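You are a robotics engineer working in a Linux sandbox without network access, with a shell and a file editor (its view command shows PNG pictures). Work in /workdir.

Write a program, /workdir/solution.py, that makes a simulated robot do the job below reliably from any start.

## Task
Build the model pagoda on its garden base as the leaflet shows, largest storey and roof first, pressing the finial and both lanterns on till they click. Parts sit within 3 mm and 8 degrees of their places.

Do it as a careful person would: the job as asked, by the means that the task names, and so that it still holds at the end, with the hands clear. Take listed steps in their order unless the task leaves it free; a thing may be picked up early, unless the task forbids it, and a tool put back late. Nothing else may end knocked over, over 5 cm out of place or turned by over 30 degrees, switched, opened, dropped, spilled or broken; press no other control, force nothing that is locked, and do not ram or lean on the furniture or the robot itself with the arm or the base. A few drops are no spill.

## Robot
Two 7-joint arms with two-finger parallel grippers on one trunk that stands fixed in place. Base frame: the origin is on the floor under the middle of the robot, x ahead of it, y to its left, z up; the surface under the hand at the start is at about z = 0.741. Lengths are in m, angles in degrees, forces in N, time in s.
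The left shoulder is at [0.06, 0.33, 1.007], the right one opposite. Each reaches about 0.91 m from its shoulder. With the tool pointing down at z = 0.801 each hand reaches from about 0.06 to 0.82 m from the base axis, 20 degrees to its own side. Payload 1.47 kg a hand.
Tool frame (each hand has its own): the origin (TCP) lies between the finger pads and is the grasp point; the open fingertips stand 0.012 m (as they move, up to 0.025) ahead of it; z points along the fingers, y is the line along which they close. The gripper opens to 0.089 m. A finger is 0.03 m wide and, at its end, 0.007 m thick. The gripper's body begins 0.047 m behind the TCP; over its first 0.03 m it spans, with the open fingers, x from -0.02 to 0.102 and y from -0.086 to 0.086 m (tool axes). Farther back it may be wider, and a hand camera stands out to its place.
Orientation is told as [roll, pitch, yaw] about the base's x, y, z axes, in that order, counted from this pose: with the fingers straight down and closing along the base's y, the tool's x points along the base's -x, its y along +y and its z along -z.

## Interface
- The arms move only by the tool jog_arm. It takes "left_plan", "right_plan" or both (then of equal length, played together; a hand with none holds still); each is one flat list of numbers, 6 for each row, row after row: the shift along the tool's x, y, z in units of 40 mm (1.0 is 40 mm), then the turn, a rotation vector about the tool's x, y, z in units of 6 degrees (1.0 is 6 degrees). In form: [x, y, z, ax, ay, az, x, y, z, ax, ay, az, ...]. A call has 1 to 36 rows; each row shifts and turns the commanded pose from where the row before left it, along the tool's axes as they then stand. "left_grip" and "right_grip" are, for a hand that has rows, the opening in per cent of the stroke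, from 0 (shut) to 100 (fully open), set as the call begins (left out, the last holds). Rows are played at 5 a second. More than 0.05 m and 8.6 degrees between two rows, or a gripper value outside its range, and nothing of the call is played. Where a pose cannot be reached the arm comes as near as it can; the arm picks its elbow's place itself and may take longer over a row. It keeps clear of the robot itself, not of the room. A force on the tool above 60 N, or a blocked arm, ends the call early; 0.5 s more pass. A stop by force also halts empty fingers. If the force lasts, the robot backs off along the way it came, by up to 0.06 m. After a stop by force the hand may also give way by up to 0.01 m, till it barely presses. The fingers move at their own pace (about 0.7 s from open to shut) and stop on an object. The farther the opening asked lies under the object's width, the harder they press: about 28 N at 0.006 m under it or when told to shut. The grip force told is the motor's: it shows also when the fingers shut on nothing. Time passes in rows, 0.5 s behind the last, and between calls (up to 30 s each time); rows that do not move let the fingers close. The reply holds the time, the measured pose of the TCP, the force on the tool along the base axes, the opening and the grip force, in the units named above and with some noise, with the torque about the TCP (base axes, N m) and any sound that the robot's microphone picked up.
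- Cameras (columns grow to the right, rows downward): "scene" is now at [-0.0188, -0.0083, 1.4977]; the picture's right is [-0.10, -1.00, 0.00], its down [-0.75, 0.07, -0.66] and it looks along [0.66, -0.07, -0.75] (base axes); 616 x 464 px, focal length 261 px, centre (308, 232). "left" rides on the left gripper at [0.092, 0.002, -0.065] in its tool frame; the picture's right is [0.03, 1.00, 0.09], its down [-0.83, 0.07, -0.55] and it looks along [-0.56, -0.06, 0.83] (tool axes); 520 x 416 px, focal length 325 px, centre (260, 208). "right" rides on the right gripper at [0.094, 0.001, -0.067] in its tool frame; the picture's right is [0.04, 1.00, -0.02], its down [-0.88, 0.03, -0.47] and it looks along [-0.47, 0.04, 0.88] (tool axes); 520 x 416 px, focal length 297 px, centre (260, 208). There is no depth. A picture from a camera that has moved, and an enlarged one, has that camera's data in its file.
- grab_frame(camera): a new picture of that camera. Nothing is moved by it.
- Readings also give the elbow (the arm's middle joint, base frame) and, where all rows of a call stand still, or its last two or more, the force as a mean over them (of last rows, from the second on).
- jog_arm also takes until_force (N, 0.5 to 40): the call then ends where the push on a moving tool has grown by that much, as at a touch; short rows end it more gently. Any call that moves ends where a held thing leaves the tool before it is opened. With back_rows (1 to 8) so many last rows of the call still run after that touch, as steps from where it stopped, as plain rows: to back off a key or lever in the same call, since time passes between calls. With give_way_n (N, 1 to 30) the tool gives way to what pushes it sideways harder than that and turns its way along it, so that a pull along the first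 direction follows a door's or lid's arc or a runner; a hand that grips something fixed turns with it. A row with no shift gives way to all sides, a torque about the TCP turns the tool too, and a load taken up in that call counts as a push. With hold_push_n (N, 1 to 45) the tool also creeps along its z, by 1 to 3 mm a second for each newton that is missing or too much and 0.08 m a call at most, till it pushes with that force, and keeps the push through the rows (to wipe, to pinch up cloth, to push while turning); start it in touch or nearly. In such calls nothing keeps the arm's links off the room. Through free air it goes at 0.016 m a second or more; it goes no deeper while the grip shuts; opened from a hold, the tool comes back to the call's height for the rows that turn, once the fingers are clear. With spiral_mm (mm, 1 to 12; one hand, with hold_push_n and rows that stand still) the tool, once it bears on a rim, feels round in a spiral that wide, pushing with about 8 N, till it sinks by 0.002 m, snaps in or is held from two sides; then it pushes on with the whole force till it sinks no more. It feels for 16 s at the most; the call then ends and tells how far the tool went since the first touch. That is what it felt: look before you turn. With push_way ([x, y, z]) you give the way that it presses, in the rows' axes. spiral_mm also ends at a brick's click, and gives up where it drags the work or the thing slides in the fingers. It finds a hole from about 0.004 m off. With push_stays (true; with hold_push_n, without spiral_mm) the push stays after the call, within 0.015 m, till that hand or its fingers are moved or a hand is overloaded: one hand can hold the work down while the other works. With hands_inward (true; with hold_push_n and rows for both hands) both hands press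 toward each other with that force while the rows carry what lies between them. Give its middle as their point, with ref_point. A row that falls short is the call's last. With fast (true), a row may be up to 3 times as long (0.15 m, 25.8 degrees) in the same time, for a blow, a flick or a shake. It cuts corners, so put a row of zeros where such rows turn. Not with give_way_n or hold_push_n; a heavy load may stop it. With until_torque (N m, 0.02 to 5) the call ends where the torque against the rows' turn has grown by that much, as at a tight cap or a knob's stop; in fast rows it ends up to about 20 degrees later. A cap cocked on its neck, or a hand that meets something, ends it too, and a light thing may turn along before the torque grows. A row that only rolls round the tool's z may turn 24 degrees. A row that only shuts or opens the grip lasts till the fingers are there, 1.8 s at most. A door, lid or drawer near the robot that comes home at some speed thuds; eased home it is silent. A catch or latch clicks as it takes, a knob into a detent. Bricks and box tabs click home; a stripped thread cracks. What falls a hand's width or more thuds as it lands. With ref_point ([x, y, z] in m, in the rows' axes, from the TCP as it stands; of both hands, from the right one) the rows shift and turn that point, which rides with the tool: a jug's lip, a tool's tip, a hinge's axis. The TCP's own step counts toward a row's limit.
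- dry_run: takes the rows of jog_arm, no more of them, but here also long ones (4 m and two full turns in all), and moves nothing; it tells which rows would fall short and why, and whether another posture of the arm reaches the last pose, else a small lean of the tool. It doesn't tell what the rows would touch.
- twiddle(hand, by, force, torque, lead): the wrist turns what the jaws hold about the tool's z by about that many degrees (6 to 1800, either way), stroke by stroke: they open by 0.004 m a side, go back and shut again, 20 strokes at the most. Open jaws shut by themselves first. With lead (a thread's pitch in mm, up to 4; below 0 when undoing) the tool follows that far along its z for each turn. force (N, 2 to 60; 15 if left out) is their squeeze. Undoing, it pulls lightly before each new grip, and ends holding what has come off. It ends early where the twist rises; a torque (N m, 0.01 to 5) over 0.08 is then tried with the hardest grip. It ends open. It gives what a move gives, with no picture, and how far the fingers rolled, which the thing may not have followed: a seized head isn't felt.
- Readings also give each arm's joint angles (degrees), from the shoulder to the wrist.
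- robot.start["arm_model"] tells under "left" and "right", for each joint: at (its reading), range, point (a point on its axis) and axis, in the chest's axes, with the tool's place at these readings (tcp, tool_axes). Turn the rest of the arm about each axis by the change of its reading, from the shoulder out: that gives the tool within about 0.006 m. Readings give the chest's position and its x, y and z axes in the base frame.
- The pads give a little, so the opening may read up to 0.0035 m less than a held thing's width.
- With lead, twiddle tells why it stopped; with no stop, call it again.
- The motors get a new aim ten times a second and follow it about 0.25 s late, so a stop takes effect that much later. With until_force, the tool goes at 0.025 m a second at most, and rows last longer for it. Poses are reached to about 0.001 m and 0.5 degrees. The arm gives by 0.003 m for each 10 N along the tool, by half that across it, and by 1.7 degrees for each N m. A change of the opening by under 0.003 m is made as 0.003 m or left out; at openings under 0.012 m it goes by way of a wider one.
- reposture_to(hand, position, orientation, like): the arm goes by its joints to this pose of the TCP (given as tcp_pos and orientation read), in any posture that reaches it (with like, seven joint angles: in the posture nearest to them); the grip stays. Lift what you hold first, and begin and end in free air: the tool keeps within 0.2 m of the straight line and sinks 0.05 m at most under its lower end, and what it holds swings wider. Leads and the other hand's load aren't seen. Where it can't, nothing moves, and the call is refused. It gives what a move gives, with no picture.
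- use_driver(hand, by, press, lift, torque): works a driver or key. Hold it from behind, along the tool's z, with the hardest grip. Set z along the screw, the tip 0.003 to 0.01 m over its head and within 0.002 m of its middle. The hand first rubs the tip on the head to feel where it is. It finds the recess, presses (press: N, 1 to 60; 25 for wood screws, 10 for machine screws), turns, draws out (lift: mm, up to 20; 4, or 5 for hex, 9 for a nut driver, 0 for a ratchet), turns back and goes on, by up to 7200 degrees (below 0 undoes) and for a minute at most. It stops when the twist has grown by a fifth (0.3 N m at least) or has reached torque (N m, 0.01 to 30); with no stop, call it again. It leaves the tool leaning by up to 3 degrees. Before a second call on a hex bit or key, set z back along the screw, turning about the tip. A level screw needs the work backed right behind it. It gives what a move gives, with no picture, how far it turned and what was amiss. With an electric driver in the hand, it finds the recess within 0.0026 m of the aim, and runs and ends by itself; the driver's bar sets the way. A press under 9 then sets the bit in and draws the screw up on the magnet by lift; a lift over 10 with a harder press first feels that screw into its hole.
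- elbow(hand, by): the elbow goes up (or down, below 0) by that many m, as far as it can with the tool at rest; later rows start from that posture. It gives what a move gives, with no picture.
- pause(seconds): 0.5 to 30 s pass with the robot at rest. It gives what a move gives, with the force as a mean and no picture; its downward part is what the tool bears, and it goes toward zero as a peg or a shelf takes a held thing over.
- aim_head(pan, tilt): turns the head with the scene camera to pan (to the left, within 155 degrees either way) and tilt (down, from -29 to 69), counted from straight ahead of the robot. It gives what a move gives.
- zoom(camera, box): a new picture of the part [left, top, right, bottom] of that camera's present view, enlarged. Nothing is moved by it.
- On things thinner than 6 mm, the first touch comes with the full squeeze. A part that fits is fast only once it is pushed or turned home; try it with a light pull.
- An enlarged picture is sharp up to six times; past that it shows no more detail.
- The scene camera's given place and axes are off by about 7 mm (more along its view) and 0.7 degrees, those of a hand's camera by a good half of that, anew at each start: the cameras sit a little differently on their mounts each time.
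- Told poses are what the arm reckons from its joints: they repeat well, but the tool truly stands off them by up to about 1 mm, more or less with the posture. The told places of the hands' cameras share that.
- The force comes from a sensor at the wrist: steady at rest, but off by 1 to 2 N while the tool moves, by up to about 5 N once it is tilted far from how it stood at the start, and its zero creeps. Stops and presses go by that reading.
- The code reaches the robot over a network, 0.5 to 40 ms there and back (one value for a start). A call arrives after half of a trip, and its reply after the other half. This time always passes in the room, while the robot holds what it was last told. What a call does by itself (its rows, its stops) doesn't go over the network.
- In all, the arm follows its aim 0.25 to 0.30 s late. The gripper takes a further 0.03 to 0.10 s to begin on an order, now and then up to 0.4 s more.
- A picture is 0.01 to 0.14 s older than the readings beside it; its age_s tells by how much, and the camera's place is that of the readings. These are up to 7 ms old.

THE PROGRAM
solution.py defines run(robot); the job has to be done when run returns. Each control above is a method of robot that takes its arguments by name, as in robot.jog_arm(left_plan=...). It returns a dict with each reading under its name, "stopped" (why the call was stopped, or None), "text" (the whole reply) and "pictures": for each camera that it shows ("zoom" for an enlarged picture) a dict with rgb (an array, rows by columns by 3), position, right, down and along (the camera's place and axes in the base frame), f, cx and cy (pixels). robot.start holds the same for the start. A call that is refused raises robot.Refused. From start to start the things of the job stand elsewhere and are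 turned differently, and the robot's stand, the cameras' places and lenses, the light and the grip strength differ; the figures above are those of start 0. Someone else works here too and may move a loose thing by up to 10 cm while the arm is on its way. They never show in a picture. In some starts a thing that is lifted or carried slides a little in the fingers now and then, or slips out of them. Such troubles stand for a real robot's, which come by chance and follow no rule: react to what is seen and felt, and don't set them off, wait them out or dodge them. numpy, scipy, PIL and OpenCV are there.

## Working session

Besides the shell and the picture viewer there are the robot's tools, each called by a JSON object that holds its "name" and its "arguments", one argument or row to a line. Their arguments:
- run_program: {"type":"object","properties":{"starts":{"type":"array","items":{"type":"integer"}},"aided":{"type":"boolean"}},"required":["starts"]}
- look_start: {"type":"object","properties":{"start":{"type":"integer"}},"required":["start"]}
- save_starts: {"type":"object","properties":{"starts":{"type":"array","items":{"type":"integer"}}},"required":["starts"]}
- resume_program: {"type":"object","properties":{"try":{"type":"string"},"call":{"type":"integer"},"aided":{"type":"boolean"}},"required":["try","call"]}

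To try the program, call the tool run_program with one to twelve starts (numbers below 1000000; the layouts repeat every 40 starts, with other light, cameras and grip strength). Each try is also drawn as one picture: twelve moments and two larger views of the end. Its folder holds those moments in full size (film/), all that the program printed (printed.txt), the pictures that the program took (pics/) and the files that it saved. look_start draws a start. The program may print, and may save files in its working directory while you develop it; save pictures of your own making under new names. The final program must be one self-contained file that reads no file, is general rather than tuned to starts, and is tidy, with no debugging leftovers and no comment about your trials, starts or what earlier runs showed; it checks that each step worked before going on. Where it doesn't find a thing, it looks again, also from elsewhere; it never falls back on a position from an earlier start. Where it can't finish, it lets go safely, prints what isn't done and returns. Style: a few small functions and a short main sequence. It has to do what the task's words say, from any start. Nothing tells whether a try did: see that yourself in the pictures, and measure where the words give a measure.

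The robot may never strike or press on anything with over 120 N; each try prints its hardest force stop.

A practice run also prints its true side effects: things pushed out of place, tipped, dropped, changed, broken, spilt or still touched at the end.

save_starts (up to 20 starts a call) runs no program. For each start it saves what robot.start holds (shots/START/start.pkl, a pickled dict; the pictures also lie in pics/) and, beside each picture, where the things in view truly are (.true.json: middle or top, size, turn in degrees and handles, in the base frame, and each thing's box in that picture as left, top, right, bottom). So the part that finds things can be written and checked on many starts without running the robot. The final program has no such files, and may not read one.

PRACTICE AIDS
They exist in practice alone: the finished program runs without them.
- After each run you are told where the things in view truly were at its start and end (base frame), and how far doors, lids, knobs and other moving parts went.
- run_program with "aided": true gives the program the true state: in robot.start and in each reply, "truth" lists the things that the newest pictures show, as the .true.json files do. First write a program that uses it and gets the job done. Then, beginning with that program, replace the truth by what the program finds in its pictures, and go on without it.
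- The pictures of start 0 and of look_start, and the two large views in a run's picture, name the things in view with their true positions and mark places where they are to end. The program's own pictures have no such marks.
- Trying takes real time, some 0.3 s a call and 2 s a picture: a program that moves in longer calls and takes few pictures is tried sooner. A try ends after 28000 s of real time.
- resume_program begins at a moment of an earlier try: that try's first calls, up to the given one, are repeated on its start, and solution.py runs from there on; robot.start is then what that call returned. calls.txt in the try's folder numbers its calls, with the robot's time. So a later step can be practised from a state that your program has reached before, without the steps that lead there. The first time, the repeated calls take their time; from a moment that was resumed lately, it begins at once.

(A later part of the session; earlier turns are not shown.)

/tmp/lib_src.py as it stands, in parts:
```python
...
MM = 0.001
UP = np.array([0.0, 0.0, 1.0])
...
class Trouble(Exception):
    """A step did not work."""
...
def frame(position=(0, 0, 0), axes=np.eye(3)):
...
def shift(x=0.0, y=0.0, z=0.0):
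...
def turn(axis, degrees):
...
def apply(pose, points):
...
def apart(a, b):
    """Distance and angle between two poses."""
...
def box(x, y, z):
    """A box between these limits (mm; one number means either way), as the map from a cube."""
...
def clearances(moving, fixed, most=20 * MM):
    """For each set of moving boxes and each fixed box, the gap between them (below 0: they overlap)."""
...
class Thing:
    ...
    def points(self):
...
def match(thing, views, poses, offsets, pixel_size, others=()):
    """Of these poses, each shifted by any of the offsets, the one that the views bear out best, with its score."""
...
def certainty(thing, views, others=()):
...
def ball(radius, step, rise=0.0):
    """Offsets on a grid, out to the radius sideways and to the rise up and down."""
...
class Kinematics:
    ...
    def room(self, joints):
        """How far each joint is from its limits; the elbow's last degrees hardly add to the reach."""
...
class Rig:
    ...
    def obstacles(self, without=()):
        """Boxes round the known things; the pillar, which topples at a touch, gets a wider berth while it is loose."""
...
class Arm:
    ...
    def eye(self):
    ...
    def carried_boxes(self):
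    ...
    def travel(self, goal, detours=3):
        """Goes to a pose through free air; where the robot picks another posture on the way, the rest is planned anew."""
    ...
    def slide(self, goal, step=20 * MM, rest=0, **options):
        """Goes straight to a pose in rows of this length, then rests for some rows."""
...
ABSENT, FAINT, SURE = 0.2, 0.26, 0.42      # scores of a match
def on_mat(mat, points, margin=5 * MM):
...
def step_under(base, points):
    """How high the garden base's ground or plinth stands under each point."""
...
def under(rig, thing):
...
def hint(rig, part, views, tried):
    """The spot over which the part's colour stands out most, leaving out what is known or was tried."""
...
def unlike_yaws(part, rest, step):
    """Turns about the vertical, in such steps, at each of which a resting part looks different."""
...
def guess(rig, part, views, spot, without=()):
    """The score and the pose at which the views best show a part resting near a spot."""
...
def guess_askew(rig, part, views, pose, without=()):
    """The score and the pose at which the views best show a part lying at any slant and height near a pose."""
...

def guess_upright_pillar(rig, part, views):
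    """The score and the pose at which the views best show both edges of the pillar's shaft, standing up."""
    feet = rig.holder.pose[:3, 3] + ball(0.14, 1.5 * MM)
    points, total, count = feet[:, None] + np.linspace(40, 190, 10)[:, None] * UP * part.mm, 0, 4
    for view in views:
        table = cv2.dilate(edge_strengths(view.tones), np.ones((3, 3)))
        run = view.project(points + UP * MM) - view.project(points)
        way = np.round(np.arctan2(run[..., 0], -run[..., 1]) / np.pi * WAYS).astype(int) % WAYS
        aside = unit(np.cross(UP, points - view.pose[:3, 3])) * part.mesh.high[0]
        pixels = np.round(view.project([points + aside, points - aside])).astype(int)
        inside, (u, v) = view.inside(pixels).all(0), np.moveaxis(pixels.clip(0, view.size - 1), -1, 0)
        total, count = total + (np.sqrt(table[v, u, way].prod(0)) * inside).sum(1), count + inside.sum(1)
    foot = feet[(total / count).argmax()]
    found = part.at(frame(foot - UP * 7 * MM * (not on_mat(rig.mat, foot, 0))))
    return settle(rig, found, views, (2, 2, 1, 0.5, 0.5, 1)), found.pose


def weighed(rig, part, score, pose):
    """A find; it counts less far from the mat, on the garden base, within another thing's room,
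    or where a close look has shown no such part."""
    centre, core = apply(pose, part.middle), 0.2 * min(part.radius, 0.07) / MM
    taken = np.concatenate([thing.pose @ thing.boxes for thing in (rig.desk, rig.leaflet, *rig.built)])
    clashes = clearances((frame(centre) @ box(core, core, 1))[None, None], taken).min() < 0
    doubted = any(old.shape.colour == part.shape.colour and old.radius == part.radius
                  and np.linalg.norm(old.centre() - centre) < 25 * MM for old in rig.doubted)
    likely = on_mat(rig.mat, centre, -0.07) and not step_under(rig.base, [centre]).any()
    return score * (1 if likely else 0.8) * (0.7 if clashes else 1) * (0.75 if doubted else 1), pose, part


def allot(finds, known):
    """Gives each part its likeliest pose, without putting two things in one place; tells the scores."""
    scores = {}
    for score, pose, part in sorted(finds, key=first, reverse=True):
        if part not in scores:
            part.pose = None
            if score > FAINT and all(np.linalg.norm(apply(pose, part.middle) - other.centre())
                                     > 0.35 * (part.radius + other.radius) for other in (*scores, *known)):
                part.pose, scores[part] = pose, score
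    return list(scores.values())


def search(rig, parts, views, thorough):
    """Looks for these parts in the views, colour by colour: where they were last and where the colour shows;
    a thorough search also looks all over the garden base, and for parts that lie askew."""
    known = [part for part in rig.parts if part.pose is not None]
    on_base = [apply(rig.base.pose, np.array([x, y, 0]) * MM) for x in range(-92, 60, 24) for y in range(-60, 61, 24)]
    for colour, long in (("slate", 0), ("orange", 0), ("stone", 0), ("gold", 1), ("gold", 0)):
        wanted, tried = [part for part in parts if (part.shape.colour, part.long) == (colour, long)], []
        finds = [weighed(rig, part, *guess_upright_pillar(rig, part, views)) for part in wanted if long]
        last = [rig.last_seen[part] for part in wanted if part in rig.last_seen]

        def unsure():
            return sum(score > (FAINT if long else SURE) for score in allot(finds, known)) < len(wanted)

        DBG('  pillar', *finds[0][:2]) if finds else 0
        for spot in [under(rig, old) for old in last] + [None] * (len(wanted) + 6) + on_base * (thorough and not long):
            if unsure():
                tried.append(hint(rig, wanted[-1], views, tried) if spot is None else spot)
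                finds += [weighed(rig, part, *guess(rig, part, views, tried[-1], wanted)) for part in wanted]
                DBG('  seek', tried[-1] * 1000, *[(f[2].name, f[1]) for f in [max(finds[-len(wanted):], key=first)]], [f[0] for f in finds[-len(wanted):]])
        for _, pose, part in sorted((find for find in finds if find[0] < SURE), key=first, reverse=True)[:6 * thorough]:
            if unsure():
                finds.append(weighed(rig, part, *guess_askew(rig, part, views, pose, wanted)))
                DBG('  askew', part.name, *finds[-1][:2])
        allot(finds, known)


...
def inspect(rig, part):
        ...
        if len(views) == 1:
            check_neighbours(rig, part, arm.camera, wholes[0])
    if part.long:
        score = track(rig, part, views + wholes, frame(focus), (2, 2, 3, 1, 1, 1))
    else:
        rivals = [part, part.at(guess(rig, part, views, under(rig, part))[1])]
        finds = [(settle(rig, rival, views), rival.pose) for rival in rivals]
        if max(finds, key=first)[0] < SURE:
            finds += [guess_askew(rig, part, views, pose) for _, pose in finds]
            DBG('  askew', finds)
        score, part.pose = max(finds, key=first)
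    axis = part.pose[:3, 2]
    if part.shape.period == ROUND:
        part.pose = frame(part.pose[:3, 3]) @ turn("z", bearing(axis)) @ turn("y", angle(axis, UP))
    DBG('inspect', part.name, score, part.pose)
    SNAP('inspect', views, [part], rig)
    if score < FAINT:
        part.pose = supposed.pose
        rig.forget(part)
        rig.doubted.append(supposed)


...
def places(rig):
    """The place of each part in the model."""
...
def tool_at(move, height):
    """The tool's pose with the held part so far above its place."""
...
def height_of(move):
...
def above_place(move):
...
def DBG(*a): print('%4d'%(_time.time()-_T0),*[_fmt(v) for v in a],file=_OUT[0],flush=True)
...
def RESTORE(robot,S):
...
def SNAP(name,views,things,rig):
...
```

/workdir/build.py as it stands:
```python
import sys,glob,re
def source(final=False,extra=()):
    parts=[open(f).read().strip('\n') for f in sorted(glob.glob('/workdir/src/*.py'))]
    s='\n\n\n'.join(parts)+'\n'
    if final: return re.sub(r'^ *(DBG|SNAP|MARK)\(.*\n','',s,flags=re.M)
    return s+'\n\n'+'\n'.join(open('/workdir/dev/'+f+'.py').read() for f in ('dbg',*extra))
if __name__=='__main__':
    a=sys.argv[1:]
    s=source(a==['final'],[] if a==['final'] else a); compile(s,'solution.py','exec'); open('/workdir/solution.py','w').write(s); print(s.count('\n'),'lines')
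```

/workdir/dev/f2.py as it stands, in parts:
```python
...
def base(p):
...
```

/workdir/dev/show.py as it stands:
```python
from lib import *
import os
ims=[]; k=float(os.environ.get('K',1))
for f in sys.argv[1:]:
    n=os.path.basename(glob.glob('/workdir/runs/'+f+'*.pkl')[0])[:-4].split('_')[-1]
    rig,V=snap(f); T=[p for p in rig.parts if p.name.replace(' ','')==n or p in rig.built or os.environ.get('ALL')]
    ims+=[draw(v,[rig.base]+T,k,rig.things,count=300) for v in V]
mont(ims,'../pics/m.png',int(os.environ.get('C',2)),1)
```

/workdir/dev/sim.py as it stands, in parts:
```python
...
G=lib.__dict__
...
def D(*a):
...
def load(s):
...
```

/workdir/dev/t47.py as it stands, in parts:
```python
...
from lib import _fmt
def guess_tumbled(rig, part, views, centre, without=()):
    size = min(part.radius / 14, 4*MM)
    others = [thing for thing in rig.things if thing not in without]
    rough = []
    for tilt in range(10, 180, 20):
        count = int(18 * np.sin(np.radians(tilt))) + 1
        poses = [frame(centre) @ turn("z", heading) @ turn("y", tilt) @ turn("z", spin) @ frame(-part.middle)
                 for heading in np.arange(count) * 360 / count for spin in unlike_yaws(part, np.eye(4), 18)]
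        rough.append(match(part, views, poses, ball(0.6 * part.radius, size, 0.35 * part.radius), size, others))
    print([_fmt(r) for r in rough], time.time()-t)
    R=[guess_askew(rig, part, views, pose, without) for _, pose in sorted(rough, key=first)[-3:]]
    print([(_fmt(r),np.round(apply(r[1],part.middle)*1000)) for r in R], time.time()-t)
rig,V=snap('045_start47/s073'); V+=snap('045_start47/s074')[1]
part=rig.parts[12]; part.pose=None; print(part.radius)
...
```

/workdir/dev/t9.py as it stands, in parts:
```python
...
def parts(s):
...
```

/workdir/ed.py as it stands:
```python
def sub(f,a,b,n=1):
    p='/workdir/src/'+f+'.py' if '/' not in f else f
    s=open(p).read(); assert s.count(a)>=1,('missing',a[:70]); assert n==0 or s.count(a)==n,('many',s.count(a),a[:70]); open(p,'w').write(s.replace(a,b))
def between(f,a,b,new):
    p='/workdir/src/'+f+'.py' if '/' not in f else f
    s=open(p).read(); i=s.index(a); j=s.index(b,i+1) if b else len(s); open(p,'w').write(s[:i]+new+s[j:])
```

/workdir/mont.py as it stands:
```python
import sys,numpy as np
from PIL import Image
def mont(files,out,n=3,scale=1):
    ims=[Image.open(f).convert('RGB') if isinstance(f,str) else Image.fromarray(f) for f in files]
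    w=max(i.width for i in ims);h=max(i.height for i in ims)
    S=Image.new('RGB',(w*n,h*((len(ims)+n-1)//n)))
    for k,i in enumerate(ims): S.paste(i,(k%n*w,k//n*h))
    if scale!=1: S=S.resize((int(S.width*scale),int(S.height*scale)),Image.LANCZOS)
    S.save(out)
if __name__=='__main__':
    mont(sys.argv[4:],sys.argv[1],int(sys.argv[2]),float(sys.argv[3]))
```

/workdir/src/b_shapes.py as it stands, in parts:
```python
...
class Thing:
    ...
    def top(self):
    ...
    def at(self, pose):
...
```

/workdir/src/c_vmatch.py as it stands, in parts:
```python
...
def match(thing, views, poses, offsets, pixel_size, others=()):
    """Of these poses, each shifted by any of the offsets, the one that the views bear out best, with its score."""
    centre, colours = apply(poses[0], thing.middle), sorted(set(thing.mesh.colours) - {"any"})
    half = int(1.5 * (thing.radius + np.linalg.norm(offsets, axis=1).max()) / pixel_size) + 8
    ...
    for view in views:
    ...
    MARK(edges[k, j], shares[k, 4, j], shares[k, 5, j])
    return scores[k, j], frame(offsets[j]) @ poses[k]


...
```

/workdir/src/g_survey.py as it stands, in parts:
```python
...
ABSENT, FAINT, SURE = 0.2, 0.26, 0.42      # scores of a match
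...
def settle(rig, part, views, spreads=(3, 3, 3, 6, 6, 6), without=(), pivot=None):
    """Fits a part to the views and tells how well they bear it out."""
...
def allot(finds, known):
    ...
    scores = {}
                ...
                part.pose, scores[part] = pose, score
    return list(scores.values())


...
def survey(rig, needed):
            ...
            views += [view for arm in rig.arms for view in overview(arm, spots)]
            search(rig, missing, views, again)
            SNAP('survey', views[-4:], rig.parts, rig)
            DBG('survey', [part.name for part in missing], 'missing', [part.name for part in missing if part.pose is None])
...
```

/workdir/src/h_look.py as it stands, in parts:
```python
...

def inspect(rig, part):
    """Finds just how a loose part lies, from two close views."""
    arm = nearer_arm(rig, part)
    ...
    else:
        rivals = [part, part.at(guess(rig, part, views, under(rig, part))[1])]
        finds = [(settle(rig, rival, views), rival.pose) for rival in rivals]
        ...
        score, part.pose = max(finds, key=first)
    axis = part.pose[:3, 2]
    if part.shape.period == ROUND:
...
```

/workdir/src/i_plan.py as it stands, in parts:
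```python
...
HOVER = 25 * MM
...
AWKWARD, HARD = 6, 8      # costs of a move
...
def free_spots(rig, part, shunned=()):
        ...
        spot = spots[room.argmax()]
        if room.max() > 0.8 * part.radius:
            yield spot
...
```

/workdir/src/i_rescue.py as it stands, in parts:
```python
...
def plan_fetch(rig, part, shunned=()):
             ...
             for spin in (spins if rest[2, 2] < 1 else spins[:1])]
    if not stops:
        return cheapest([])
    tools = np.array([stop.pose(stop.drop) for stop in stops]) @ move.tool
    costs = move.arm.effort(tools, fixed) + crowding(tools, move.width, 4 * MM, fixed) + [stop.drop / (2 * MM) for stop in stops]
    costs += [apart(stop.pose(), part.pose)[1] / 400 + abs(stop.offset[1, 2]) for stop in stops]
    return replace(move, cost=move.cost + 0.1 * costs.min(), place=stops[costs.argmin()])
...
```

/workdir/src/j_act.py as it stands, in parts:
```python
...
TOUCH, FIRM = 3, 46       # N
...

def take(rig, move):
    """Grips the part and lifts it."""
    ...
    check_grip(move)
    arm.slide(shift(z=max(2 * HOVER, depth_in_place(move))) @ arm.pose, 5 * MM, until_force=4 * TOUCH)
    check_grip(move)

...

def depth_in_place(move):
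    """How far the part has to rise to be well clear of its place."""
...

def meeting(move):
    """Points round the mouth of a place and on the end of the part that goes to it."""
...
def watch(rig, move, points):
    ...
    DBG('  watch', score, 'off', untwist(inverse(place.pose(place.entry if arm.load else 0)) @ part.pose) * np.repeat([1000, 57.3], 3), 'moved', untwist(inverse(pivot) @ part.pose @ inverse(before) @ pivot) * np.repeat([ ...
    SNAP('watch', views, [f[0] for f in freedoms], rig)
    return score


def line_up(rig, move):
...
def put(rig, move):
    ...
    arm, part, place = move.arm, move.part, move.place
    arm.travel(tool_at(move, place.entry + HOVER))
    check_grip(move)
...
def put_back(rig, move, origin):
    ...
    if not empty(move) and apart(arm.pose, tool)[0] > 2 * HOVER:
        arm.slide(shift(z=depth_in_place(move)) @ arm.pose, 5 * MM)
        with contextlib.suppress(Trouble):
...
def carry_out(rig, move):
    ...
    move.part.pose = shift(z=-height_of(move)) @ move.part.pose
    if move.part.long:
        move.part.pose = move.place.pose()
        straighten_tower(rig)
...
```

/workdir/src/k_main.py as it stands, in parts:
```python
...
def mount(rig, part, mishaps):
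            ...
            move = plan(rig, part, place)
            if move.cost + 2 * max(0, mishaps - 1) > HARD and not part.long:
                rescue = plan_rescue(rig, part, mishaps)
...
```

```bash
cd /workdir && python3 - <<'E'
import re,glob,numpy as np,collections
S=collections.defaultdict(list); I=collections.defaultdict(list)
for f in sorted(glob.glob('runs/03[5-9]*/dbg.txt')+glob.glob('runs/045*/dbg.txt')):
    name=None
    for l in open(f):
        m=re.search(r' move (.*?) (left|right) \d',l)
        if m: name=m.group(1).rstrip(' 12345').replace('left ','').replace('right ','')
        m=re.search(r'watch .* support \[(.*?)\]',l)
        if m and m.group(1).strip(): S[name].append((max(map(float,m.group(1).split())),f[5:16]))
        m=re.search(r'inspect (.*?) (0\.\d+)',l)
        if m: I[m.group(1).rstrip(' 12345').replace('left ','').replace('right ','')].append(float(m.group(2)))
for k,v in S.items(): print(k,len(v),sorted(v)[:7])
for k,v in I.items(): print(k,len(v),np.percentile(v,[0,5,10,25,50,90]).round(2))
E
```

```text
lantern 285 [(0.18, '038_start8/'), (0.2, '038_start8/'), (0.23, '036_start32'), (0.23, '038_start8/'), (0.26, '036_start32'), (0.26, '038_start37'), (0.26, '039_start1/')]
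stair 139 [(0.24, '038_start36'), (0.24, '038_start39'), (0.26, '045_start55'), (0.27, '036_start35'), (0.27, '036_start35'), (0.28, '036_start16'), (0.28, '036_start33')]
storey 720 [(0.07, '045_start74'), (0.08, '045_start74'), (0.09, '045_start74'), (0.09, '045_start74'), (0.09, '045_start74'), (0.09, '045_start74'), (0.1, '045_start74')]
roof 665 [(0.13, '045_start57'), (0.14, '045_start57'), (0.14, '045_start57'), (0.14, '045_start57'), (0.14, '045_start57'), (0.14, '045_start57'), (0.14, '045_start57')]
pillar 188 [(0.39, '038_start3/'), (0.42, '036_start33'), (0.42, '036_start33'), (0.42, '038_start8/'), (0.43, '036_start33'), (0.43, '036_start33'), (0.46, '036_start32')]
spire block 114 [(0.35, '036_start16'), (0.36, '036_start32'), (0.36, '038_start37'), (0.36, '045_start59'), (0.37, '036_start26'), (0.37, '038_start11'), (0.37, '039_start4/')]
ringed spire 125 [(0.24, '039_start38'), (0.3, '039_start38'), (0.34, '039_start29'), (0.34, '039_start33'), (0.35, '039_start33'), (0.35, '045_start59'), (0.36, '039_start33')]
finial 134 [(0.18, '039_start33'), (0.19, '039_start31'), (0.19, '039_start33'), (0.2, '038_start9/'), (0.21, '045_start62'), (0.22, '045_start62'), (0.24, '036_start25')]
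roof 263 [0.15 0.3  0.46 0.54 0.6  0.69]
lantern 165 [0.05 0.45 0.47 0.5  0.54 0.59]
stair 88 [0.09 0.45 0.49 0.53 0.59 0.68]
storey 265 [0.09 0.44 0.48 0.53 0.59 0.66]
pillar 95 [0.09 0.28 0.35 0.39 0.48 0.56]
spire block 43 [0.47 0.49 0.5  0.54 0.58 0.65]
ringed spire 43 [0.38 0.41 0.49 0.53 0.54 0.58]
finial 71 [0.05 0.24 0.46 0.48 0.5  0.55]
```

```bash
cd /workdir && python3 - <<'E'
import re,glob,numpy as np,collections
S=collections.defaultdict(list)
for f in sorted(glob.glob('runs/03[5-9]*/dbg.txt')+glob.glob('runs/045*/dbg.txt')):
    name=None
    if 'start74' in f or 'start57' in f: continue
    for l in open(f):
        m=re.search(r' move (.*?) (left|right) \d',l)
        if m: name=m.group(1)
        m=re.search(r'watch .* support \[(.*?)\]',l)
        if m and m.group(1).strip(): S[name].append((max(map(float,m.group(1).split())),f[5:16]))
for k,v in S.items(): print(k,len(v),[a for a,b in sorted(v)[:7]])
E
n=$(grep -n "forced drop" runs/045_start57/dbg.txt | cut -d: -f1); sed -n "$n,+60p" runs/045_start57/dbg.txt | grep -v "seek\|via\|trial" | cut -c1-200 | head -48;  ls runs/045_start57/*.jpg | sed -n 78,100p | xargs -n1 basename | tr '\n' ' '
```

```text
left lantern 139 [0.26, 0.29, 0.3, 0.31, 0.31, 0.31, 0.31]
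right lantern 134 [0.18, 0.2, 0.23, 0.23, 0.26, 0.26, 0.28]
stair 134 [0.24, 0.24, 0.26, 0.27, 0.27, 0.28, 0.28]
storey 1 131 [0.39, 0.4, 0.4, 0.4, 0.4, 0.41, 0.41]
roof 1 133 [0.29, 0.29, 0.34, 0.35, 0.35, 0.36, 0.36]
storey 2 126 [0.39, 0.42, 0.42, 0.42, 0.42, 0.43, 0.44]
roof 2 128 [0.26, 0.33, 0.33, 0.33, 0.33, 0.34, 0.34]
storey 3 126 [0.41, 0.41, 0.41, 0.42, 0.43, 0.44, 0.44]
roof 3 123 [0.25, 0.26, 0.28, 0.31, 0.31, 0.32, 0.32]
storey 4 126 [0.34, 0.39, 0.39, 0.4, 0.4, 0.41, 0.41]
roof 4 124 [0.25, 0.3, 0.31, 0.31, 0.32, 0.34, 0.34]
storey 5 123 [0.39, 0.4, 0.4, 0.41, 0.41, 0.41, 0.41]
roof 5 119 [0.3, 0.3, 0.3, 0.3, 0.31, 0.31, 0.32]
pillar 185 [0.39, 0.42, 0.42, 0.42, 0.43, 0.43, 0.46]
spire block 114 [0.35, 0.36, 0.36, 0.36, 0.37, 0.37, 0.37]
ringed spire 125 [0.24, 0.3, 0.34, 0.34, 0.35, 0.35, 0.36]
finial 134 [0.18, 0.19, 0.19, 0.2, 0.21, 0.22, 0.24]
1972 TROUBLE forced drop <625.0 -148.2 1045.9 y84.5 t0.1>
1974    !! 884 jog_arm [[heard thud]] None
1974    ~~ 884 jog_arm pagoda roof [ 0. -7.  2.] 1
1975 mishap dropped 16.700 <625.0 -148.5 1045.8 y84.5 t0.1>
1977 TROUBLE dropped
1999 survey [spire block] missing []
2009 inspect spire block 0.567 <510.3 -469.1 740.6 y45.6 t0.8>
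2016   base 0.457 [-0.04 -0.12 0.00 0.00 0.00 0.11]
2017   presence scene left lantern 0.496
2017   presence scene right lantern 0.474
2018   presence scene stair 0.437
2019   presence scene roof 5 0.191
2020   presence scene pillar 0.239
2036   askew [[0.22 <639.7 -108.7 949.3 y-95.8 t2.6>] [0.12 <629.2 -141.4 773.9 y176.9 t177.8>] [0.44 <640.3 -109.3 952.8 y-99.2 t15.9>] [0.21 <598.2 -135.0 782.1 y176.3 t165.5>]]
2036 inspect roof 5 0.437 <640.3 -109.3 952.8 y-99.2 t15.9>
2036 TROUBLE the roof 5 is no longer in its place
2052 inspect roof 5 0.427 <640.7 -109.3 952.9 y-99.3 t15.9>
2059   base 0.458 [-0.03 -0.12 0.00 0.00 0.00 0.11]
2060   presence scene left lantern 0.495
2060   presence scene right lantern 0.479
2061   presence scene stair 0.442
2062   presence scene pillar 0.252
2064   plan roof 5 1.084 [2.39 0.99] [2.11 0.84]
2064 move roof 5 right 1.084 tool <-0.0 -0.0 36.7 y180.0 t180.0> to <639.4 -105.5 950.2 y174.6 t0.0>
2071   hover 0.443 <640.4 -109.2 953.0 y-99.2 t15.9> <639.1 -120.7 1027.2 y80.8 t164.0>
2074   down [-0.10 -0.32 -0.25 -3.59 1.81 -1.09]
2080   gripped 30.268 30.100 17.0000 [-0.20 -0.20 1.00]
2085   tight route 0.750
2092    ~~ 982 reposture_to pagoda roof [4. 0. 2.] pagoda roof [6. 0. 1.] pagoda roof [ 9. -1.  2.] pagoda roof [11. -2.  1.] 6
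2092 mishap the right arm did not get where it should: None 30.100 <646.6 -104.7 1016.8 y174.5 t3.6>
2109    ~~ 984 reposture_to pagoda roof [-2.  2.  0.] pagoda roof [-3.  3.  0.] pagoda roof [-4.  5.  0.] pagoda roof [-5.  7.  0.] 6
2118    !! 986 jog_arm [[heard thud]] None
2118    ~~ 986 jog_arm pagoda roof [-1. -1. -2.] pagoda roof [-2. -2. -1.] pagoda roof [-3. -3. -1.] pagoda roof [-5. -4. -1.] 6
2120    ~~ 987 jog_arm pagoda roof [  6.  -6. -18.] 1
2120 TROUBLE the right arm did not get where it should: None
2134   askew [[0.12 <641.6 -110.9 1013.0 y-99.1 t15.3>] [0.13 <631.8 -160.7 773.7 y83.9 t173.1>] [0.19 <642.6 -108.6 1018.9 y-94.2 t32.0>] [0.11 <658.2 -141.5 740.0 y83.6 t156.6>]]
2134 inspect roof 5 0.187 <642.6 -108.6 1018.9 y-94.2 t32.0>
2166 survey [roof 5] missing [roof 5]
s078_presence_leftlantern.jpg s079_presence_rightlantern.jpg s080_presence_stair.jpg s081_presence_roof5.jpg s082_presence_pillar.jpg s083_inspect_roof5.jpg s084_inspect_roof5.jpg s085_base_gardenbase.jpg s086_presence_leftlantern.jpg s087_presence_rightlantern.jpg s088_presence_stair.jpg s089_presence_pillar.jpg s090_hover_roof5.jpg s091_inspect_roof5.jpg s092_survey_finial.jpg s093_survey_finial.jpg s094_inspect_roof5.jpg s095_base_gardenbase.jpg s096_presence_leftlantern.jpg s097_presence_rightlantern.jpg s098_presence_stair.jpg s099_presence_pillar.jpg s100_inspect_roof5.jpg 
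```

```bash
cd /workdir && python3 - <<'E'
import json,glob,collections
C=collections.defaultdict(collections.Counter)
for d in glob.glob('shots/*'):
    seen={}
    for f in glob.glob(d+'/pics/*.true.json')+glob.glob(d+'/*.true.json'):
        T=json.load(open(f)); T=T['things'] if isinstance(T,dict) else T
        for t in T:
            if any(k in t['name'] for k in ('roof','pillar','finial','spire','storey','lantern','stair')): seen[(t['name'],tuple(t['centre']))]=t.get('tilt',0)
    for (n,_),v in seen.items(): C[n][round(v/10)*10]+=1
for k,v in C.items(): print(k,dict(v))
E
grep -h VERDICT runs/03[5-9]*/dbg.txt runs/045*/dbg.txt | sed 's/.*worst//' | cut -c1-40 | awk '{print $4}' | sort -n | tail -5; ls shots | wc -l
```

```text
pagoda storey {0: 228, 20: 1, 10: 1}
pagoda roof {0: 223, 10: 7}
heart pillar {0: 43}
spire block {0: 46}
ringed spire {0: 42, 90: 2}
stone stair {0: 45, 10: 1}
spire finial {90: 35, 0: 4}
stone lantern {90: 16, 0: 38, 70: 1}
0.00
1.00
1.00
1.00
10.00
46
```

```bash
cd /workdir && sed -n 252,268p runs/045_start63/dbg.txt | cut -c1-170; ls runs/045_start63/*.jpg | tail -42 | head -8; cat dev/p8.py; cd dev;  K=0.6 C=2 python3 show.py 045_start63/$(ls ../runs/045_start63/*survey*.pkl | tail -1 | xargs basename | cut -c1-4)
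```

```text
1808 TROUBLE forced drop <703.9 -38.1 1003.3 y-83.7 t0.1>
1812    !! 862 jog_arm [[heard thud]] None
1813 mishap dropped 0.000 <703.3 -36.9 1003.4 y-83.6 t0.1>
1815 TROUBLE dropped
1842   pillar 0.120 <658.1 -360.7 757.3 y0.0 t0.7>
1844   seek [703.58 -36.78 757.39] [pillar <782.7 -216.7 762.0 y136.0 t90.0>] [0.40]
1845 survey [pillar] missing []
1865 inspect pillar 0.497 <782.5 -217.3 763.3 y-71.8 t90.0>
1872   base 0.435 [0.98 -0.01 -0.00 0.00 -0.00 0.06]
1873   presence scene left lantern 0.410
1874   presence scene right lantern 0.472
1874   presence scene stair 0.466
1874   presence scene roof 5 0.338
1879   plan pillar inf [inf inf] [0.50 0.56]
1879 TROUBLE there is no room to grip the pillar
1894 inspect pillar 0.498 <782.8 -216.8 762.8 y108.3 t89.9>
1900   base 0.434 [0.98 -0.02 -0.00 0.00 -0.00 0.05]
runs/045_start63/s063_hover_storey5.jpg
runs/045_start63/s064_watch_storey5.jpg
runs/045_start63/s065_watch_storey5.jpg
runs/045_start63/s066_watch_storey5.jpg
runs/045_start63/s067_inspect_roof5.jpg
runs/045_start63/s068_hover_roof5.jpg
runs/045_start63/s069_watch_roof5.jpg
runs/045_start63/s070_watch_roof5.jpg
from sim import *
rng=np.random.default_rng(int(sys.argv[1]))
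for s in sys.argv[2:]:
    rig=load(s+'/state00'); k=13; P=places(rig)
    for p in rig.parts[:k]: p.pose=P[p].pose(); rig.built.append(p)
    part=rig.parts[k]; fixed=rig.obstacles([part,rig.mat])
    while True:
        pose=rig.mat.pose@resting(part,np.r_[rng.uniform(-.1,.09),rng.uniform(-.4,.0),0],rng.uniform(0,360),turn('y',90))
        if clearances((pose@part.boxes)[None],fixed).min()>0: break
    part.pose=pose; print(s,part.name,lib._fmt(pose),'dir %.0f'%bearing(pose[:3,2]),'base',rig.base.pose[:2,3])
    try: G['mount'](rig,part,0); print('  ok',bot.rp)
    except Trouble as e: print('  FAILED',e)
```

View /workdir/pics/m.png

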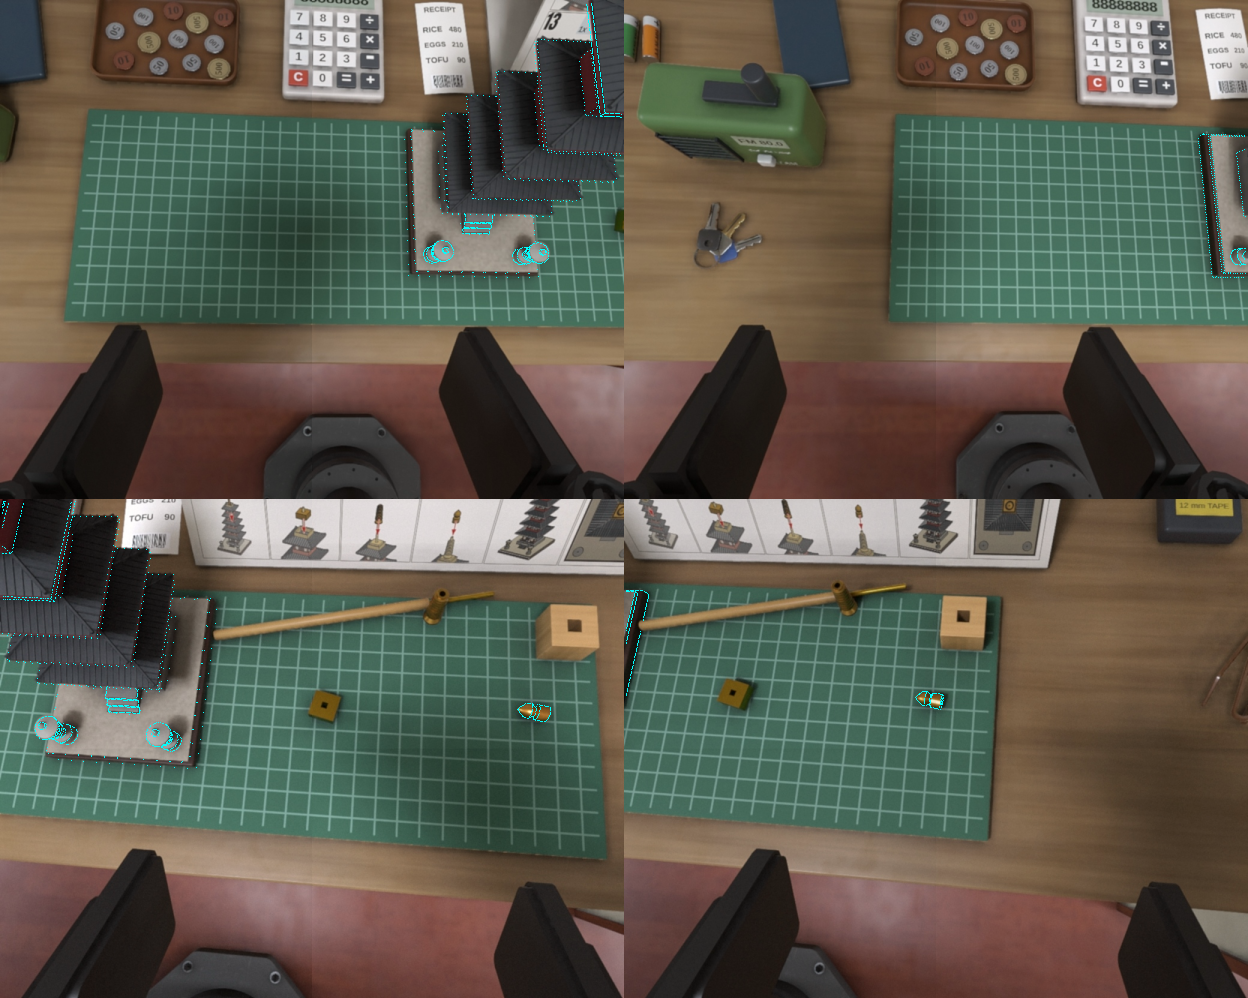

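```bash
cd /workdir && cat > /tmp/e1.py <<'E'
from ed import *
# --- any-attitude search and impossible poses
between('g_survey','def guess_upright_pillar','    """The score and the pose at which the views best show both','''def guess_tumbled(rig, part, views, centre, without=()):
    """The score and the pose at which the views best show a part lying in any attitude near a point."""
    size, others, rough = part.radius / 14, [thing for thing in rig.things if thing not in without], []
    for tilt in range(10, 180, 20):
        headings = np.linspace(0, 360, int(18 * np.sin(np.radians(tilt))) + 1, endpoint=False)
        poses = [frame(centre) @ turn("z", heading) @ turn("y", tilt) @ turn("z", spin) @ frame(-part.middle)
                 for heading in headings for spin in unlike_yaws(part, np.eye(4), 18)]
        rough.append(match(part, views, poses, ball(8.4 * size, size, 4.9 * size), min(size, 4 * MM), others))
    return max((guess_askew(rig, part, views, pose, without) for _, pose in sorted(rough, key=first)[-2:]), key=first)


def guess_upright_pillar(rig, part, views):
''')
between('g_survey','def weighed(','def allot(','''def plausibility(rig, part, pose):
    """Less than 1 if a part at this pose would have its core within the desk, the leaflet or the model."""
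    core = 0.2 * min(part.radius, 0.07) / MM
    taken = [thing.pose @ thing.boxes for thing in (rig.desk, rig.mat, rig.leaflet, rig.base, *rig.built)
             if thing is not part and not thing.long]
    gap = clearances((frame(apply(pose, part.middle)) @ box(core, core, 0.5))[None, None], np.concatenate(taken)).min()
    return np.interp(gap / MM, (-5, 0), (0.5, 1))


def weighed(rig, part, score, pose):
    """A find; it counts less far from the mat, on the garden base, or where a close look has shown no such part."""
    centre = apply(pose, part.middle)
    doubted = any(old.shape.colour == part.shape.colour and old.radius == part.radius
                  and np.linalg.norm(old.centre() - centre) < 25 * MM for old in rig.doubted)
    likely = on_mat(rig.mat, centre, -0.07) and not step_under(rig.base, [centre]).any()
    return score * plausibility(rig, part, pose) * (1 if likely else 0.8) * (0.75 if doubted else 1), pose, part


''')
between('g_survey','        for spot in [under(rig, old)','        allot(finds, known)\n\n\ndef overview','''        def look_at(spot):
            tried.append(hint(rig, wanted[-1], views, tried) if spot is None else spot)
            finds.extend(weighed(rig, part, *guess(rig, part, views, tried[-1], wanted)) for part in wanted)
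            DBG('  seek', tried[-1] * 1000, *[(f[2].name, f[1]) for f in [max(finds[-len(wanted):], key=first)]], [f[0] for f in finds[-len(wanted):]])

        for spot in [under(rig, old) for old in last] + [None] * (len(wanted) + 6):
            if unsure():
                look_at(spot)
        if thorough and not long:
            for part, centre in faint_traces(finds)[:2 + len(wanted)]:
                if unsure():
                    finds.append(weighed(rig, part, *guess_tumbled(rig, part, views, centre, wanted)))
                    DBG('  tumbled', part.name, *finds[-1][:2])
            for spot in on_base:
                if unsure() and min(part.radius for part in wanted) < 0.045:
                    look_at(spot)
''')
sub('g_survey','def search(rig','''def faint_traces(finds):
    """The parts and centres of the finds that are not sure, the likeliest first and each spot only once."""
    traces = []
    for score, pose, part in sorted(finds, key=first, reverse=True):
        centre = apply(pose, part.middle)
        if all(np.linalg.norm(centre - spot) > 0.6 * part.radius or (other is not part and best < SURE)
               for best, other, spot in traces):
            traces.append((score, part, centre))
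    found = [part for score, part, _ in traces if score >= SURE]
    return [(part, centre + UP * 0.15 * part.radius) for _, part, centre in traces if part not in found]


def search(rig''')
sub('h_look','''            finds += [guess_askew(rig, part, views, pose) for _, pose in finds]
            DBG('  askew', finds)
        score, part.pose = max(finds, key=first)
''','''            finds += [guess_askew(rig, part, views, pose) for _, pose in finds]
        if max(finds, key=first)[0] < SURE:
            finds.append(guess_tumbled(rig, part, views, focus))
            DBG('  askew', finds)
        score, part.pose = max(((score * plausibility(rig, part, pose), pose) for score, pose in finds), key=first)
''')
E
PYTHONPATH=. python3 /tmp/e1.py; cd dev; cat > t1.py <<'E'
from lib import *
rig=RESTORE(None,pickle.load(open('/workdir/runs/045_start42/state_end.pkl','rb')))
for p in rig.parts: print(p.name, round(p.radius*1000), round(plausibility(rig,p,p.pose),2),end='; ')
B=list(rig.built)
print()
for k,p in enumerate(B):
    rig.built=B[:k]; print(p.name, round(plausibility(rig,p,p.pose),2),end='; ')
E
python3 t1.py
```

```text
left lantern 21 1.0; right lantern 21 1.0; stair 20 1.0; storey 1 41 1.0; roof 1 73 1.0; storey 2 36 1.0; roof 2 67 1.0; storey 3 33 1.0; roof 3 62 1.0; storey 4 30 1.0; roof 4 56 1.0; storey 5 27 1.0; roof 5 51 1.0; pillar 135 0.69; spire block 18 0.65; ringed spire 22 1.0; finial 14 1.0; 
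left lantern 1.0; right lantern 1.0; stair 1.0; storey 1 1.0; roof 1 1.0; storey 2 1.0; roof 2 1.0; storey 3 1.0; roof 3 1.0; storey 4 1.0; roof 4 1.0; storey 5 1.0; roof 5 1.0; pillar 0.69; spire block 0.65; ringed spire 1.0; finial 1.0; 
```

```bash
cd /workdir && cat > /tmp/e1.py <<'E'
from ed import *
between('g_survey','def guess_tumbled','def guess_upright_pillar','''def guess_tumbled(rig, part, views, pose, without=()):
    """The score and the pose at which the views best show a part lying in any attitude near a pose."""
    size, others, rough = part.radius / 14, [thing for thing in rig.things if thing not in without], []
    centre = apply(pose, part.middle) + 2 * size * UP
    for tilt in range(10, 180, 20):
        headings = np.linspace(0, 360, int(18 * np.sin(np.radians(tilt))) + 1, endpoint=False)
        poses = [frame(centre) @ turn("z", heading) @ turn("y", tilt) @ turn("z", spin) @ frame(-part.middle)
                 for heading in headings for spin in unlike_yaws(part, np.eye(4), 18)]
        rough.append(match(part, views, poses, ball(8.5 * size, size, 5.5 * size), min(size, 4 * MM), others))
    seeds = [pose] + [seed for _, seed in sorted(rough, key=first)[-2:]]
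    return max((guess_askew(rig, part, views, seed, without) for seed in seeds), key=first)


''')
between('g_survey','def plausibility','def weighed','''def plausibility(rig, part, pose):
    """Less than 1 if a part at this pose would have its core within the desk, the leaflet or the model's lower parts."""
    core, nest = 0.2 * min(part.radius, 0.07) / MM, (part, places(rig)[part].support)
    solid = [rig.desk, rig.mat, rig.leaflet, rig.base] + [thing for thing in rig.built if thing not in nest and not thing.long]
    gaps = clearances((frame(apply(pose, part.middle)) @ box(core, core, 0.5))[None, None],
                      np.concatenate([thing.pose @ thing.boxes for thing in solid]))
    return np.interp(gaps.min() / MM, (-5, 0), (0.5, 1))


''')
sub('g_survey','    return list(scores.values())\n','    return scores\n')
between('g_survey','def faint_traces','def overview','''def faint_traces(part, finds):
    """The poses of a part's finds, the likeliest first: one for each spot, and none where another part surely is."""
    taken = [apply(pose, other.middle) for score, pose, other in finds if score > SURE]
    for _, pose, _ in sorted((find for find in finds if find[2] is part), key=first, reverse=True):
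        if all(np.linalg.norm(apply(pose, part.middle) - centre) > 0.6 * part.radius for centre in taken):
            taken.append(apply(pose, part.middle))
            yield pose


def search(rig, wanted, views, thorough):
    """Looks for parts of one colour in the views: where they were last and where the colour shows;
    a thorough search also looks for parts that have tumbled, and for small ones all over the garden base."""
    known, long, tried = [part for part in rig.parts if part.pose is not None], wanted[0].long, []
    finds = [weighed(rig, part, *guess_upright_pillar(rig, part, views)) for part in wanted if long]

    def unsure():
        scores = allot(finds, known)
        return [part for part in wanted if scores.get(part, 0) <= (FAINT if long else SURE)]

    def look_at(spot):
        tried.append(spot)
        finds.extend(weighed(rig, part, *guess(rig, part, views, spot, wanted)) for part in wanted)
        DBG('  seek', spot * 1000, *[(f[2].name, f[1]) for f in [max(finds[-len(wanted):], key=first)]], [f[0] for f in finds[-len(wanted):]])

    for part in wanted:
        if part in rig.last_seen and unsure():
            look_at(under(rig, rig.last_seen[part]))
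    for _ in range(len(wanted) + 6):
        if unsure():
            look_at(hint(rig, wanted[-1], views, tried))
    if thorough and not long:
        for part in unsure():
            for pose in itertools.islice(faint_traces(part, finds), 3):
                if part in unsure():
                    finds.append(weighed(rig, part, *guess_tumbled(rig, part, views, pose, wanted)))
                    DBG('  tumbled', part.name, *finds[-1][:2])
        for x, y in itertools.product(range(-92, 60, 24), range(-60, 61, 24)):
            if any(part.radius < 0.045 for part in unsure()):
                look_at(apply(rig.base.pose, np.array([x, y, 0]) * MM))
    allot(finds, known)


''')
sub('g_survey','''            search(rig, missing, views, again)
''','''            for kind in (("slate", False), ("orange", False), ("stone", False), ("gold", True), ("gold", False)):
                if wanted := [part for part in missing if (part.shape.colour, part.long) == kind]:
                    search(rig, wanted, views, again)
''')
between('h_look','def inspect','    """Finds just how a loose','''def likeliest(rig, part, views):
    """The score and the pose at which close views best show a part: resting, or else askew, or else tumbled."""
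    def best():
        return max(((score * plausibility(rig, part, pose), pose) for score, pose in finds), key=first)

    rivals = [part.at(part.pose), part.at(guess(rig, part, views, under(rig, part))[1])]
    finds = [(settle(rig, rival, views), rival.pose) for rival in rivals]
    if best()[0] < SURE:
        finds += [guess_askew(rig, part, views, pose) for _, pose in finds]
    if best()[0] < SURE:
        finds.append(guess_tumbled(rig, part, views, part.pose))
        DBG('  askew', finds)
    return best()


def inspect(rig, part):
''')
between('h_look','        rivals = [part, part.at(guess','    axis = part.pose','''        score, part.pose = likeliest(rig, part, views)
''')
E
PYTHONPATH=. python3 /tmp/e1.py; sed -n '/^def allot/,/^def faint/p' src/g_survey.py; ls dev; grep -l "search(" dev/*.py
```

```text
def allot(finds, known):
    """Gives each part its likeliest pose, without putting two things in one place; tells the scores."""
    scores = {}
    for score, pose, part in sorted(finds, key=first, reverse=True):
        if part not in scores:
            part.pose = None
            if score > FAINT and all(np.linalg.norm(apply(pose, part.middle) - other.centre())
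                                     > 0.35 * (part.radius + other.radius) for other in (*scores, *known)):
                part.pose, scores[part] = pose, score
    return scores


def faint_traces(part, finds):
all7.sh
c1.py
dbg.py
e1.py
e2.py
e3.py
e4.py
env.py
f1.py
f2.py
f3.py
f4.py
f5.py
fin.py
fin2.py
fin3.py
h1.py
h2.py
h3.py
h4.py
h5.py
h6.py
h7.py
h8.py
hard.py
k1.py
l1.py
l2.py
l3.py
l4.py
lib.py
m_exp.py
m_main.py
m_shapes.py
m_survey.py
mv.py
mv2.py
p1.py
p2.py
p3.py
p4.py
p5.py
p6.py
p7.py
p8.py
r2.py
refine.py
s2.sh
shape.py
show.py
sim.py
slides.py
slips.py
t1.py
t10.py
t11.py
t2.py
t3.py
t4.py
t47.py
t5.py
t58.py
t6.py
t7.py
t8.py
t9.py
u1.py
u2.py
u3.py
u4.py
u5.py
v1.py
w1.py
w2.py
w3.py
w4.py
w5.py
why.py
why2.py
why3.py
x1.py
x2.py
x3.py
x4.py
xlib.py
y1.py
y10.py
y2.py
y3.py
y4.py
y5.py
y6.py
y7.py
y8.py
y9.py
z1.py
z2.py
z3.py
dev/fin.py
dev/fin2.py
dev/fin3.py
dev/l4.py
dev/m_shapes.py
dev/slides.py
dev/t7.py
dev/v1.py
```

```bash
cd /workdir && cat > /tmp/e1.py <<'E'
from ed import *
sub('j_act','def take(rig, move):','''def sidestep(rig, arm):
    """The least level shift that gets a part just gripped out from under whatever overhangs it."""
    fixed, lift = rig.obstacles([arm.load]), np.linspace(0, 2 * HOVER, 8)[:, None] * UP

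    def squeeze(aside, boxes):
        path = np.array([frame(spot) for spot in np.r_[np.linspace(0 * aside, aside, 5), aside + lift]])
        gaps = clearances(path[:, None] @ arm.pose @ boxes, fixed)
        return max(0, (np.minimum(gaps[0], 5 * MM) - gaps).max())

    if squeeze(np.zeros(3), arm.hold @ arm.load.boxes) < 4 * MM:
        return np.zeros(3)
    shifts = [turn("z", degrees)[:3, 0] * k * 8 * MM for k in range(7) for degrees in range(0, 360, 20)]
    return min(shifts, key=lambda aside: squeeze(aside, arm.carried_boxes()) + 0.02 * np.linalg.norm(aside))


def take(rig, move):''')
sub('j_act','''    arm.slide(shift(z=max(2 * HOVER, depth_in_place(move))) @ arm.pose, 5 * MM, until_force=4 * TOUCH)
''','''    if not depth_in_place(rig, move) and (aside := sidestep(rig, arm)).any():
        DBG('  sidestep', aside * 1000)
        arm.slide(frame(aside + UP * 2 * MM) @ arm.pose, 2.5 * MM, until_force=TOUCH)
    arm.slide(shift(z=max(2 * HOVER, depth_in_place(rig, move))) @ arm.pose, 5 * MM, until_force=4 * TOUCH)
''')
between('j_act','def depth_in_place','def meeting','''def clear_height(rig, place):
    """How far above a place its part is well clear of it, and of the pillar if that runs through it."""
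    pins = [thing.top()[2] - place.pose()[2, 3] for thing in rig.built if thing.long and place.support in rig.built]
    return max([place.entry, *pins]) + HOVER


def depth_in_place(rig, move):
    """How far the part has to rise to be well clear of its place."""
    return above_place(move) * max(0, clear_height(rig, move.place) - height_of(move))


''')
sub('j_act','shift(z=depth_in_place(move))','shift(z=depth_in_place(rig, move))')
sub('j_act','arm.travel(tool_at(move, place.entry + HOVER))','arm.travel(tool_at(move, clear_height(rig, place)))')
sub('j_act','''    SNAP('watch', views, [f[0] for f in freedoms], rig)
''','''    SNAP('watch', views, [f[0] for f in freedoms], rig)
    if arm.load and part.shape.seat and all(certainty(thing, views, rig.things) < 0.8 * ABSENT for thing in near):
        raise Trouble(f"the {place.support.name} is not to be seen under the {part.name}")
''')
sub('j_act','''    if move.part.long:
        move.part.pose = move.place.pose()''','''    if move.part.long and move.place.guide:
        move.part.pose = move.place.pose()''')
# lying pillar
sub('i_plan','if room.max() > 0.8 * part.radius:','if room.max() > 0.8 * min(part.radius, 0.075):')
sub('i_rescue','''    costs += [apart(stop.pose(), part.pose)[1] / 400''','''    room = clearances(np.array([stop.pose() @ part.boxes for stop in stops]), rig.obstacles([part, rig.mat, rig.desk]), 0.05)
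    costs += np.interp(room.min(1), (0, 10 * MM, 0.05), (1000, 2, 0))
    costs += [apart(stop.pose(), part.pose)[1] / 400''')
sub('i_rescue','''    if not stops:
''','''    stops = [stop for stop in stops if not part.long or on_mat(rig.mat, part.at(stop.pose()).points()).all()]
    if not stops:
''')
sub('k_main','> HARD and not part.long:','> HARD and not (part.long and part.pose[2, 2] > 0.9):')
E
PYTHONPATH=. python3 /tmp/e1.py; cd dev; cat > t63.py <<'E'
from sim import *
os.environ['V']='1'
f=glob.glob('/workdir/runs/'+sys.argv[1]+'*.pkl')[0]; D=pickle.load(open(f,'rb')); pickle.dump(D.get('state',D),open('/workdir/runs/045_start63/tmp.pkl','wb'))
rig=load('045_start63/tmp')
part=rig.parts[int(sys.argv[2])]
G['mount'](rig,part,0); print('ok')
E
python3 t63.py 045_start63/state_end 13 | cut -c1-200; ls ../runs/045_start74/*inspect_storey4.pkl | head -3
```

```text
   inspect pillar 0.500 <783.5 -220.7 763.6 y-71.8 t90.1>
     plan pillar inf [inf inf] [0.50 0.56]
     trial 1.648 room 3.961 9.584
     trial 1.938 room 1.793 9.560
     trial inf room -20.292 [-133.50 18.00]
     trial 1.145 room 3.775 [-36.95 27.00]
     trial 1.791 room 3.927 [-33.63 36.00]
     rescue [2.16 inf 1.15]
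   nudge pillar 1.145 <715.7 -104.3 788.3 y9.5 t168.0> [25.13 9.87 0.02]
     hover 0.500 <783.5 -220.7 763.6 y-71.8 t90.1> <715.7 -104.8 818.3 y9.5 t168.0>
     down [-0.00 -0.00 -0.00 0.00 -0.00 -0.00]
     nudged [25.13 9.87 0.02] [-0.40 0.00 -0.30]
   inspect pillar 0.500 <805.8 -211.9 763.6 y-71.8 t90.1>
     plan pillar inf [inf inf] [0.50 0.56]
     trial 2.057 room 1.736 9.561
     trial 1.781 room 2.766 9.561
     trial inf room -8.364 [-131.10 18.00]
     rescue [102.50 inf inf]
  pillar r c102.5 w10 h-72 t-12>h126 t-12 (mat)
   move pillar right 102.504 tool <-25.4 4.2 138.7 y-9.5 t77.7> to <552.2 299.3 762.1 y36.4 t90.0>
     hover 0.500 <805.8 -211.9 763.6 y-71.8 t90.1> <756.1 -82.2 818.1 y-69.7 t164.8>
     down [0.00 0.00 0.00 -0.00 0.00 0.00]
     gripped 9.561 9.561 0.0000 [-0.40 0.00 -0.30]
     sidestep [8.34 -47.27 0.00]
     tight route 1
   inspect pillar 0.500 <552.2 299.3 762.1 y126.4 t90.0>
     plan pillar inf [inf inf] [0.50 0.56]
     trial 1.252 room 3.473 9.738
     rescue [1.40]
  pillar l c1.4 w10 h-53 t0>h-83 t0 (mat)
   move pillar left 1.401 tool <-23.8 -0.1 122.9 y99.3 t89.9> to <663.8 430.3 762.1 y-83.6 t90.0>
     hover 0.500 <552.2 299.3 762.1 y126.4 t90.0> <625.1 200.4 816.8 y-52.9 t179.7>
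     down [0.00 -0.00 0.00 0.00 -0.00 -0.00]
     gripped 9.738 9.738 0.0000 [-1.30 0.30 -0.30]
     sidestep [-8.00 13.86 0.00]
   inspect pillar 0.500 <663.8 430.3 762.1 y-83.6 t90.0>
     plan pillar 4.116 [3.48 inf] [0.50 0.56]
  pillar l c4.1 w5 h96 t0>h-144 t-90 
   move pillar left 4.116 tool <-21.6 0.0 242.0 y180.0 t90.0> to <688.1 39.4 770.8 y36.4 t0.0>
     hover 0.500 <663.8 430.3 762.1 y-83.6 t90.0> <691.0 189.8 816.8 y96.4 t180.0>
     down [0.00 -0.00 -0.00 -0.00 -0.00 -0.00]
     gripped 4.771 4.771 0.0000 [-1.30 0.30 -0.30]
     lower False [-0.00 0.00] 1.988 [-1.30 0.30 -0.30]
ok
../runs/045_start74/s065_inspect_storey4.pkl
../runs/045_start74/s069_inspect_storey4.pkl
../runs/045_start74/s071_inspect_storey4.pkl
```

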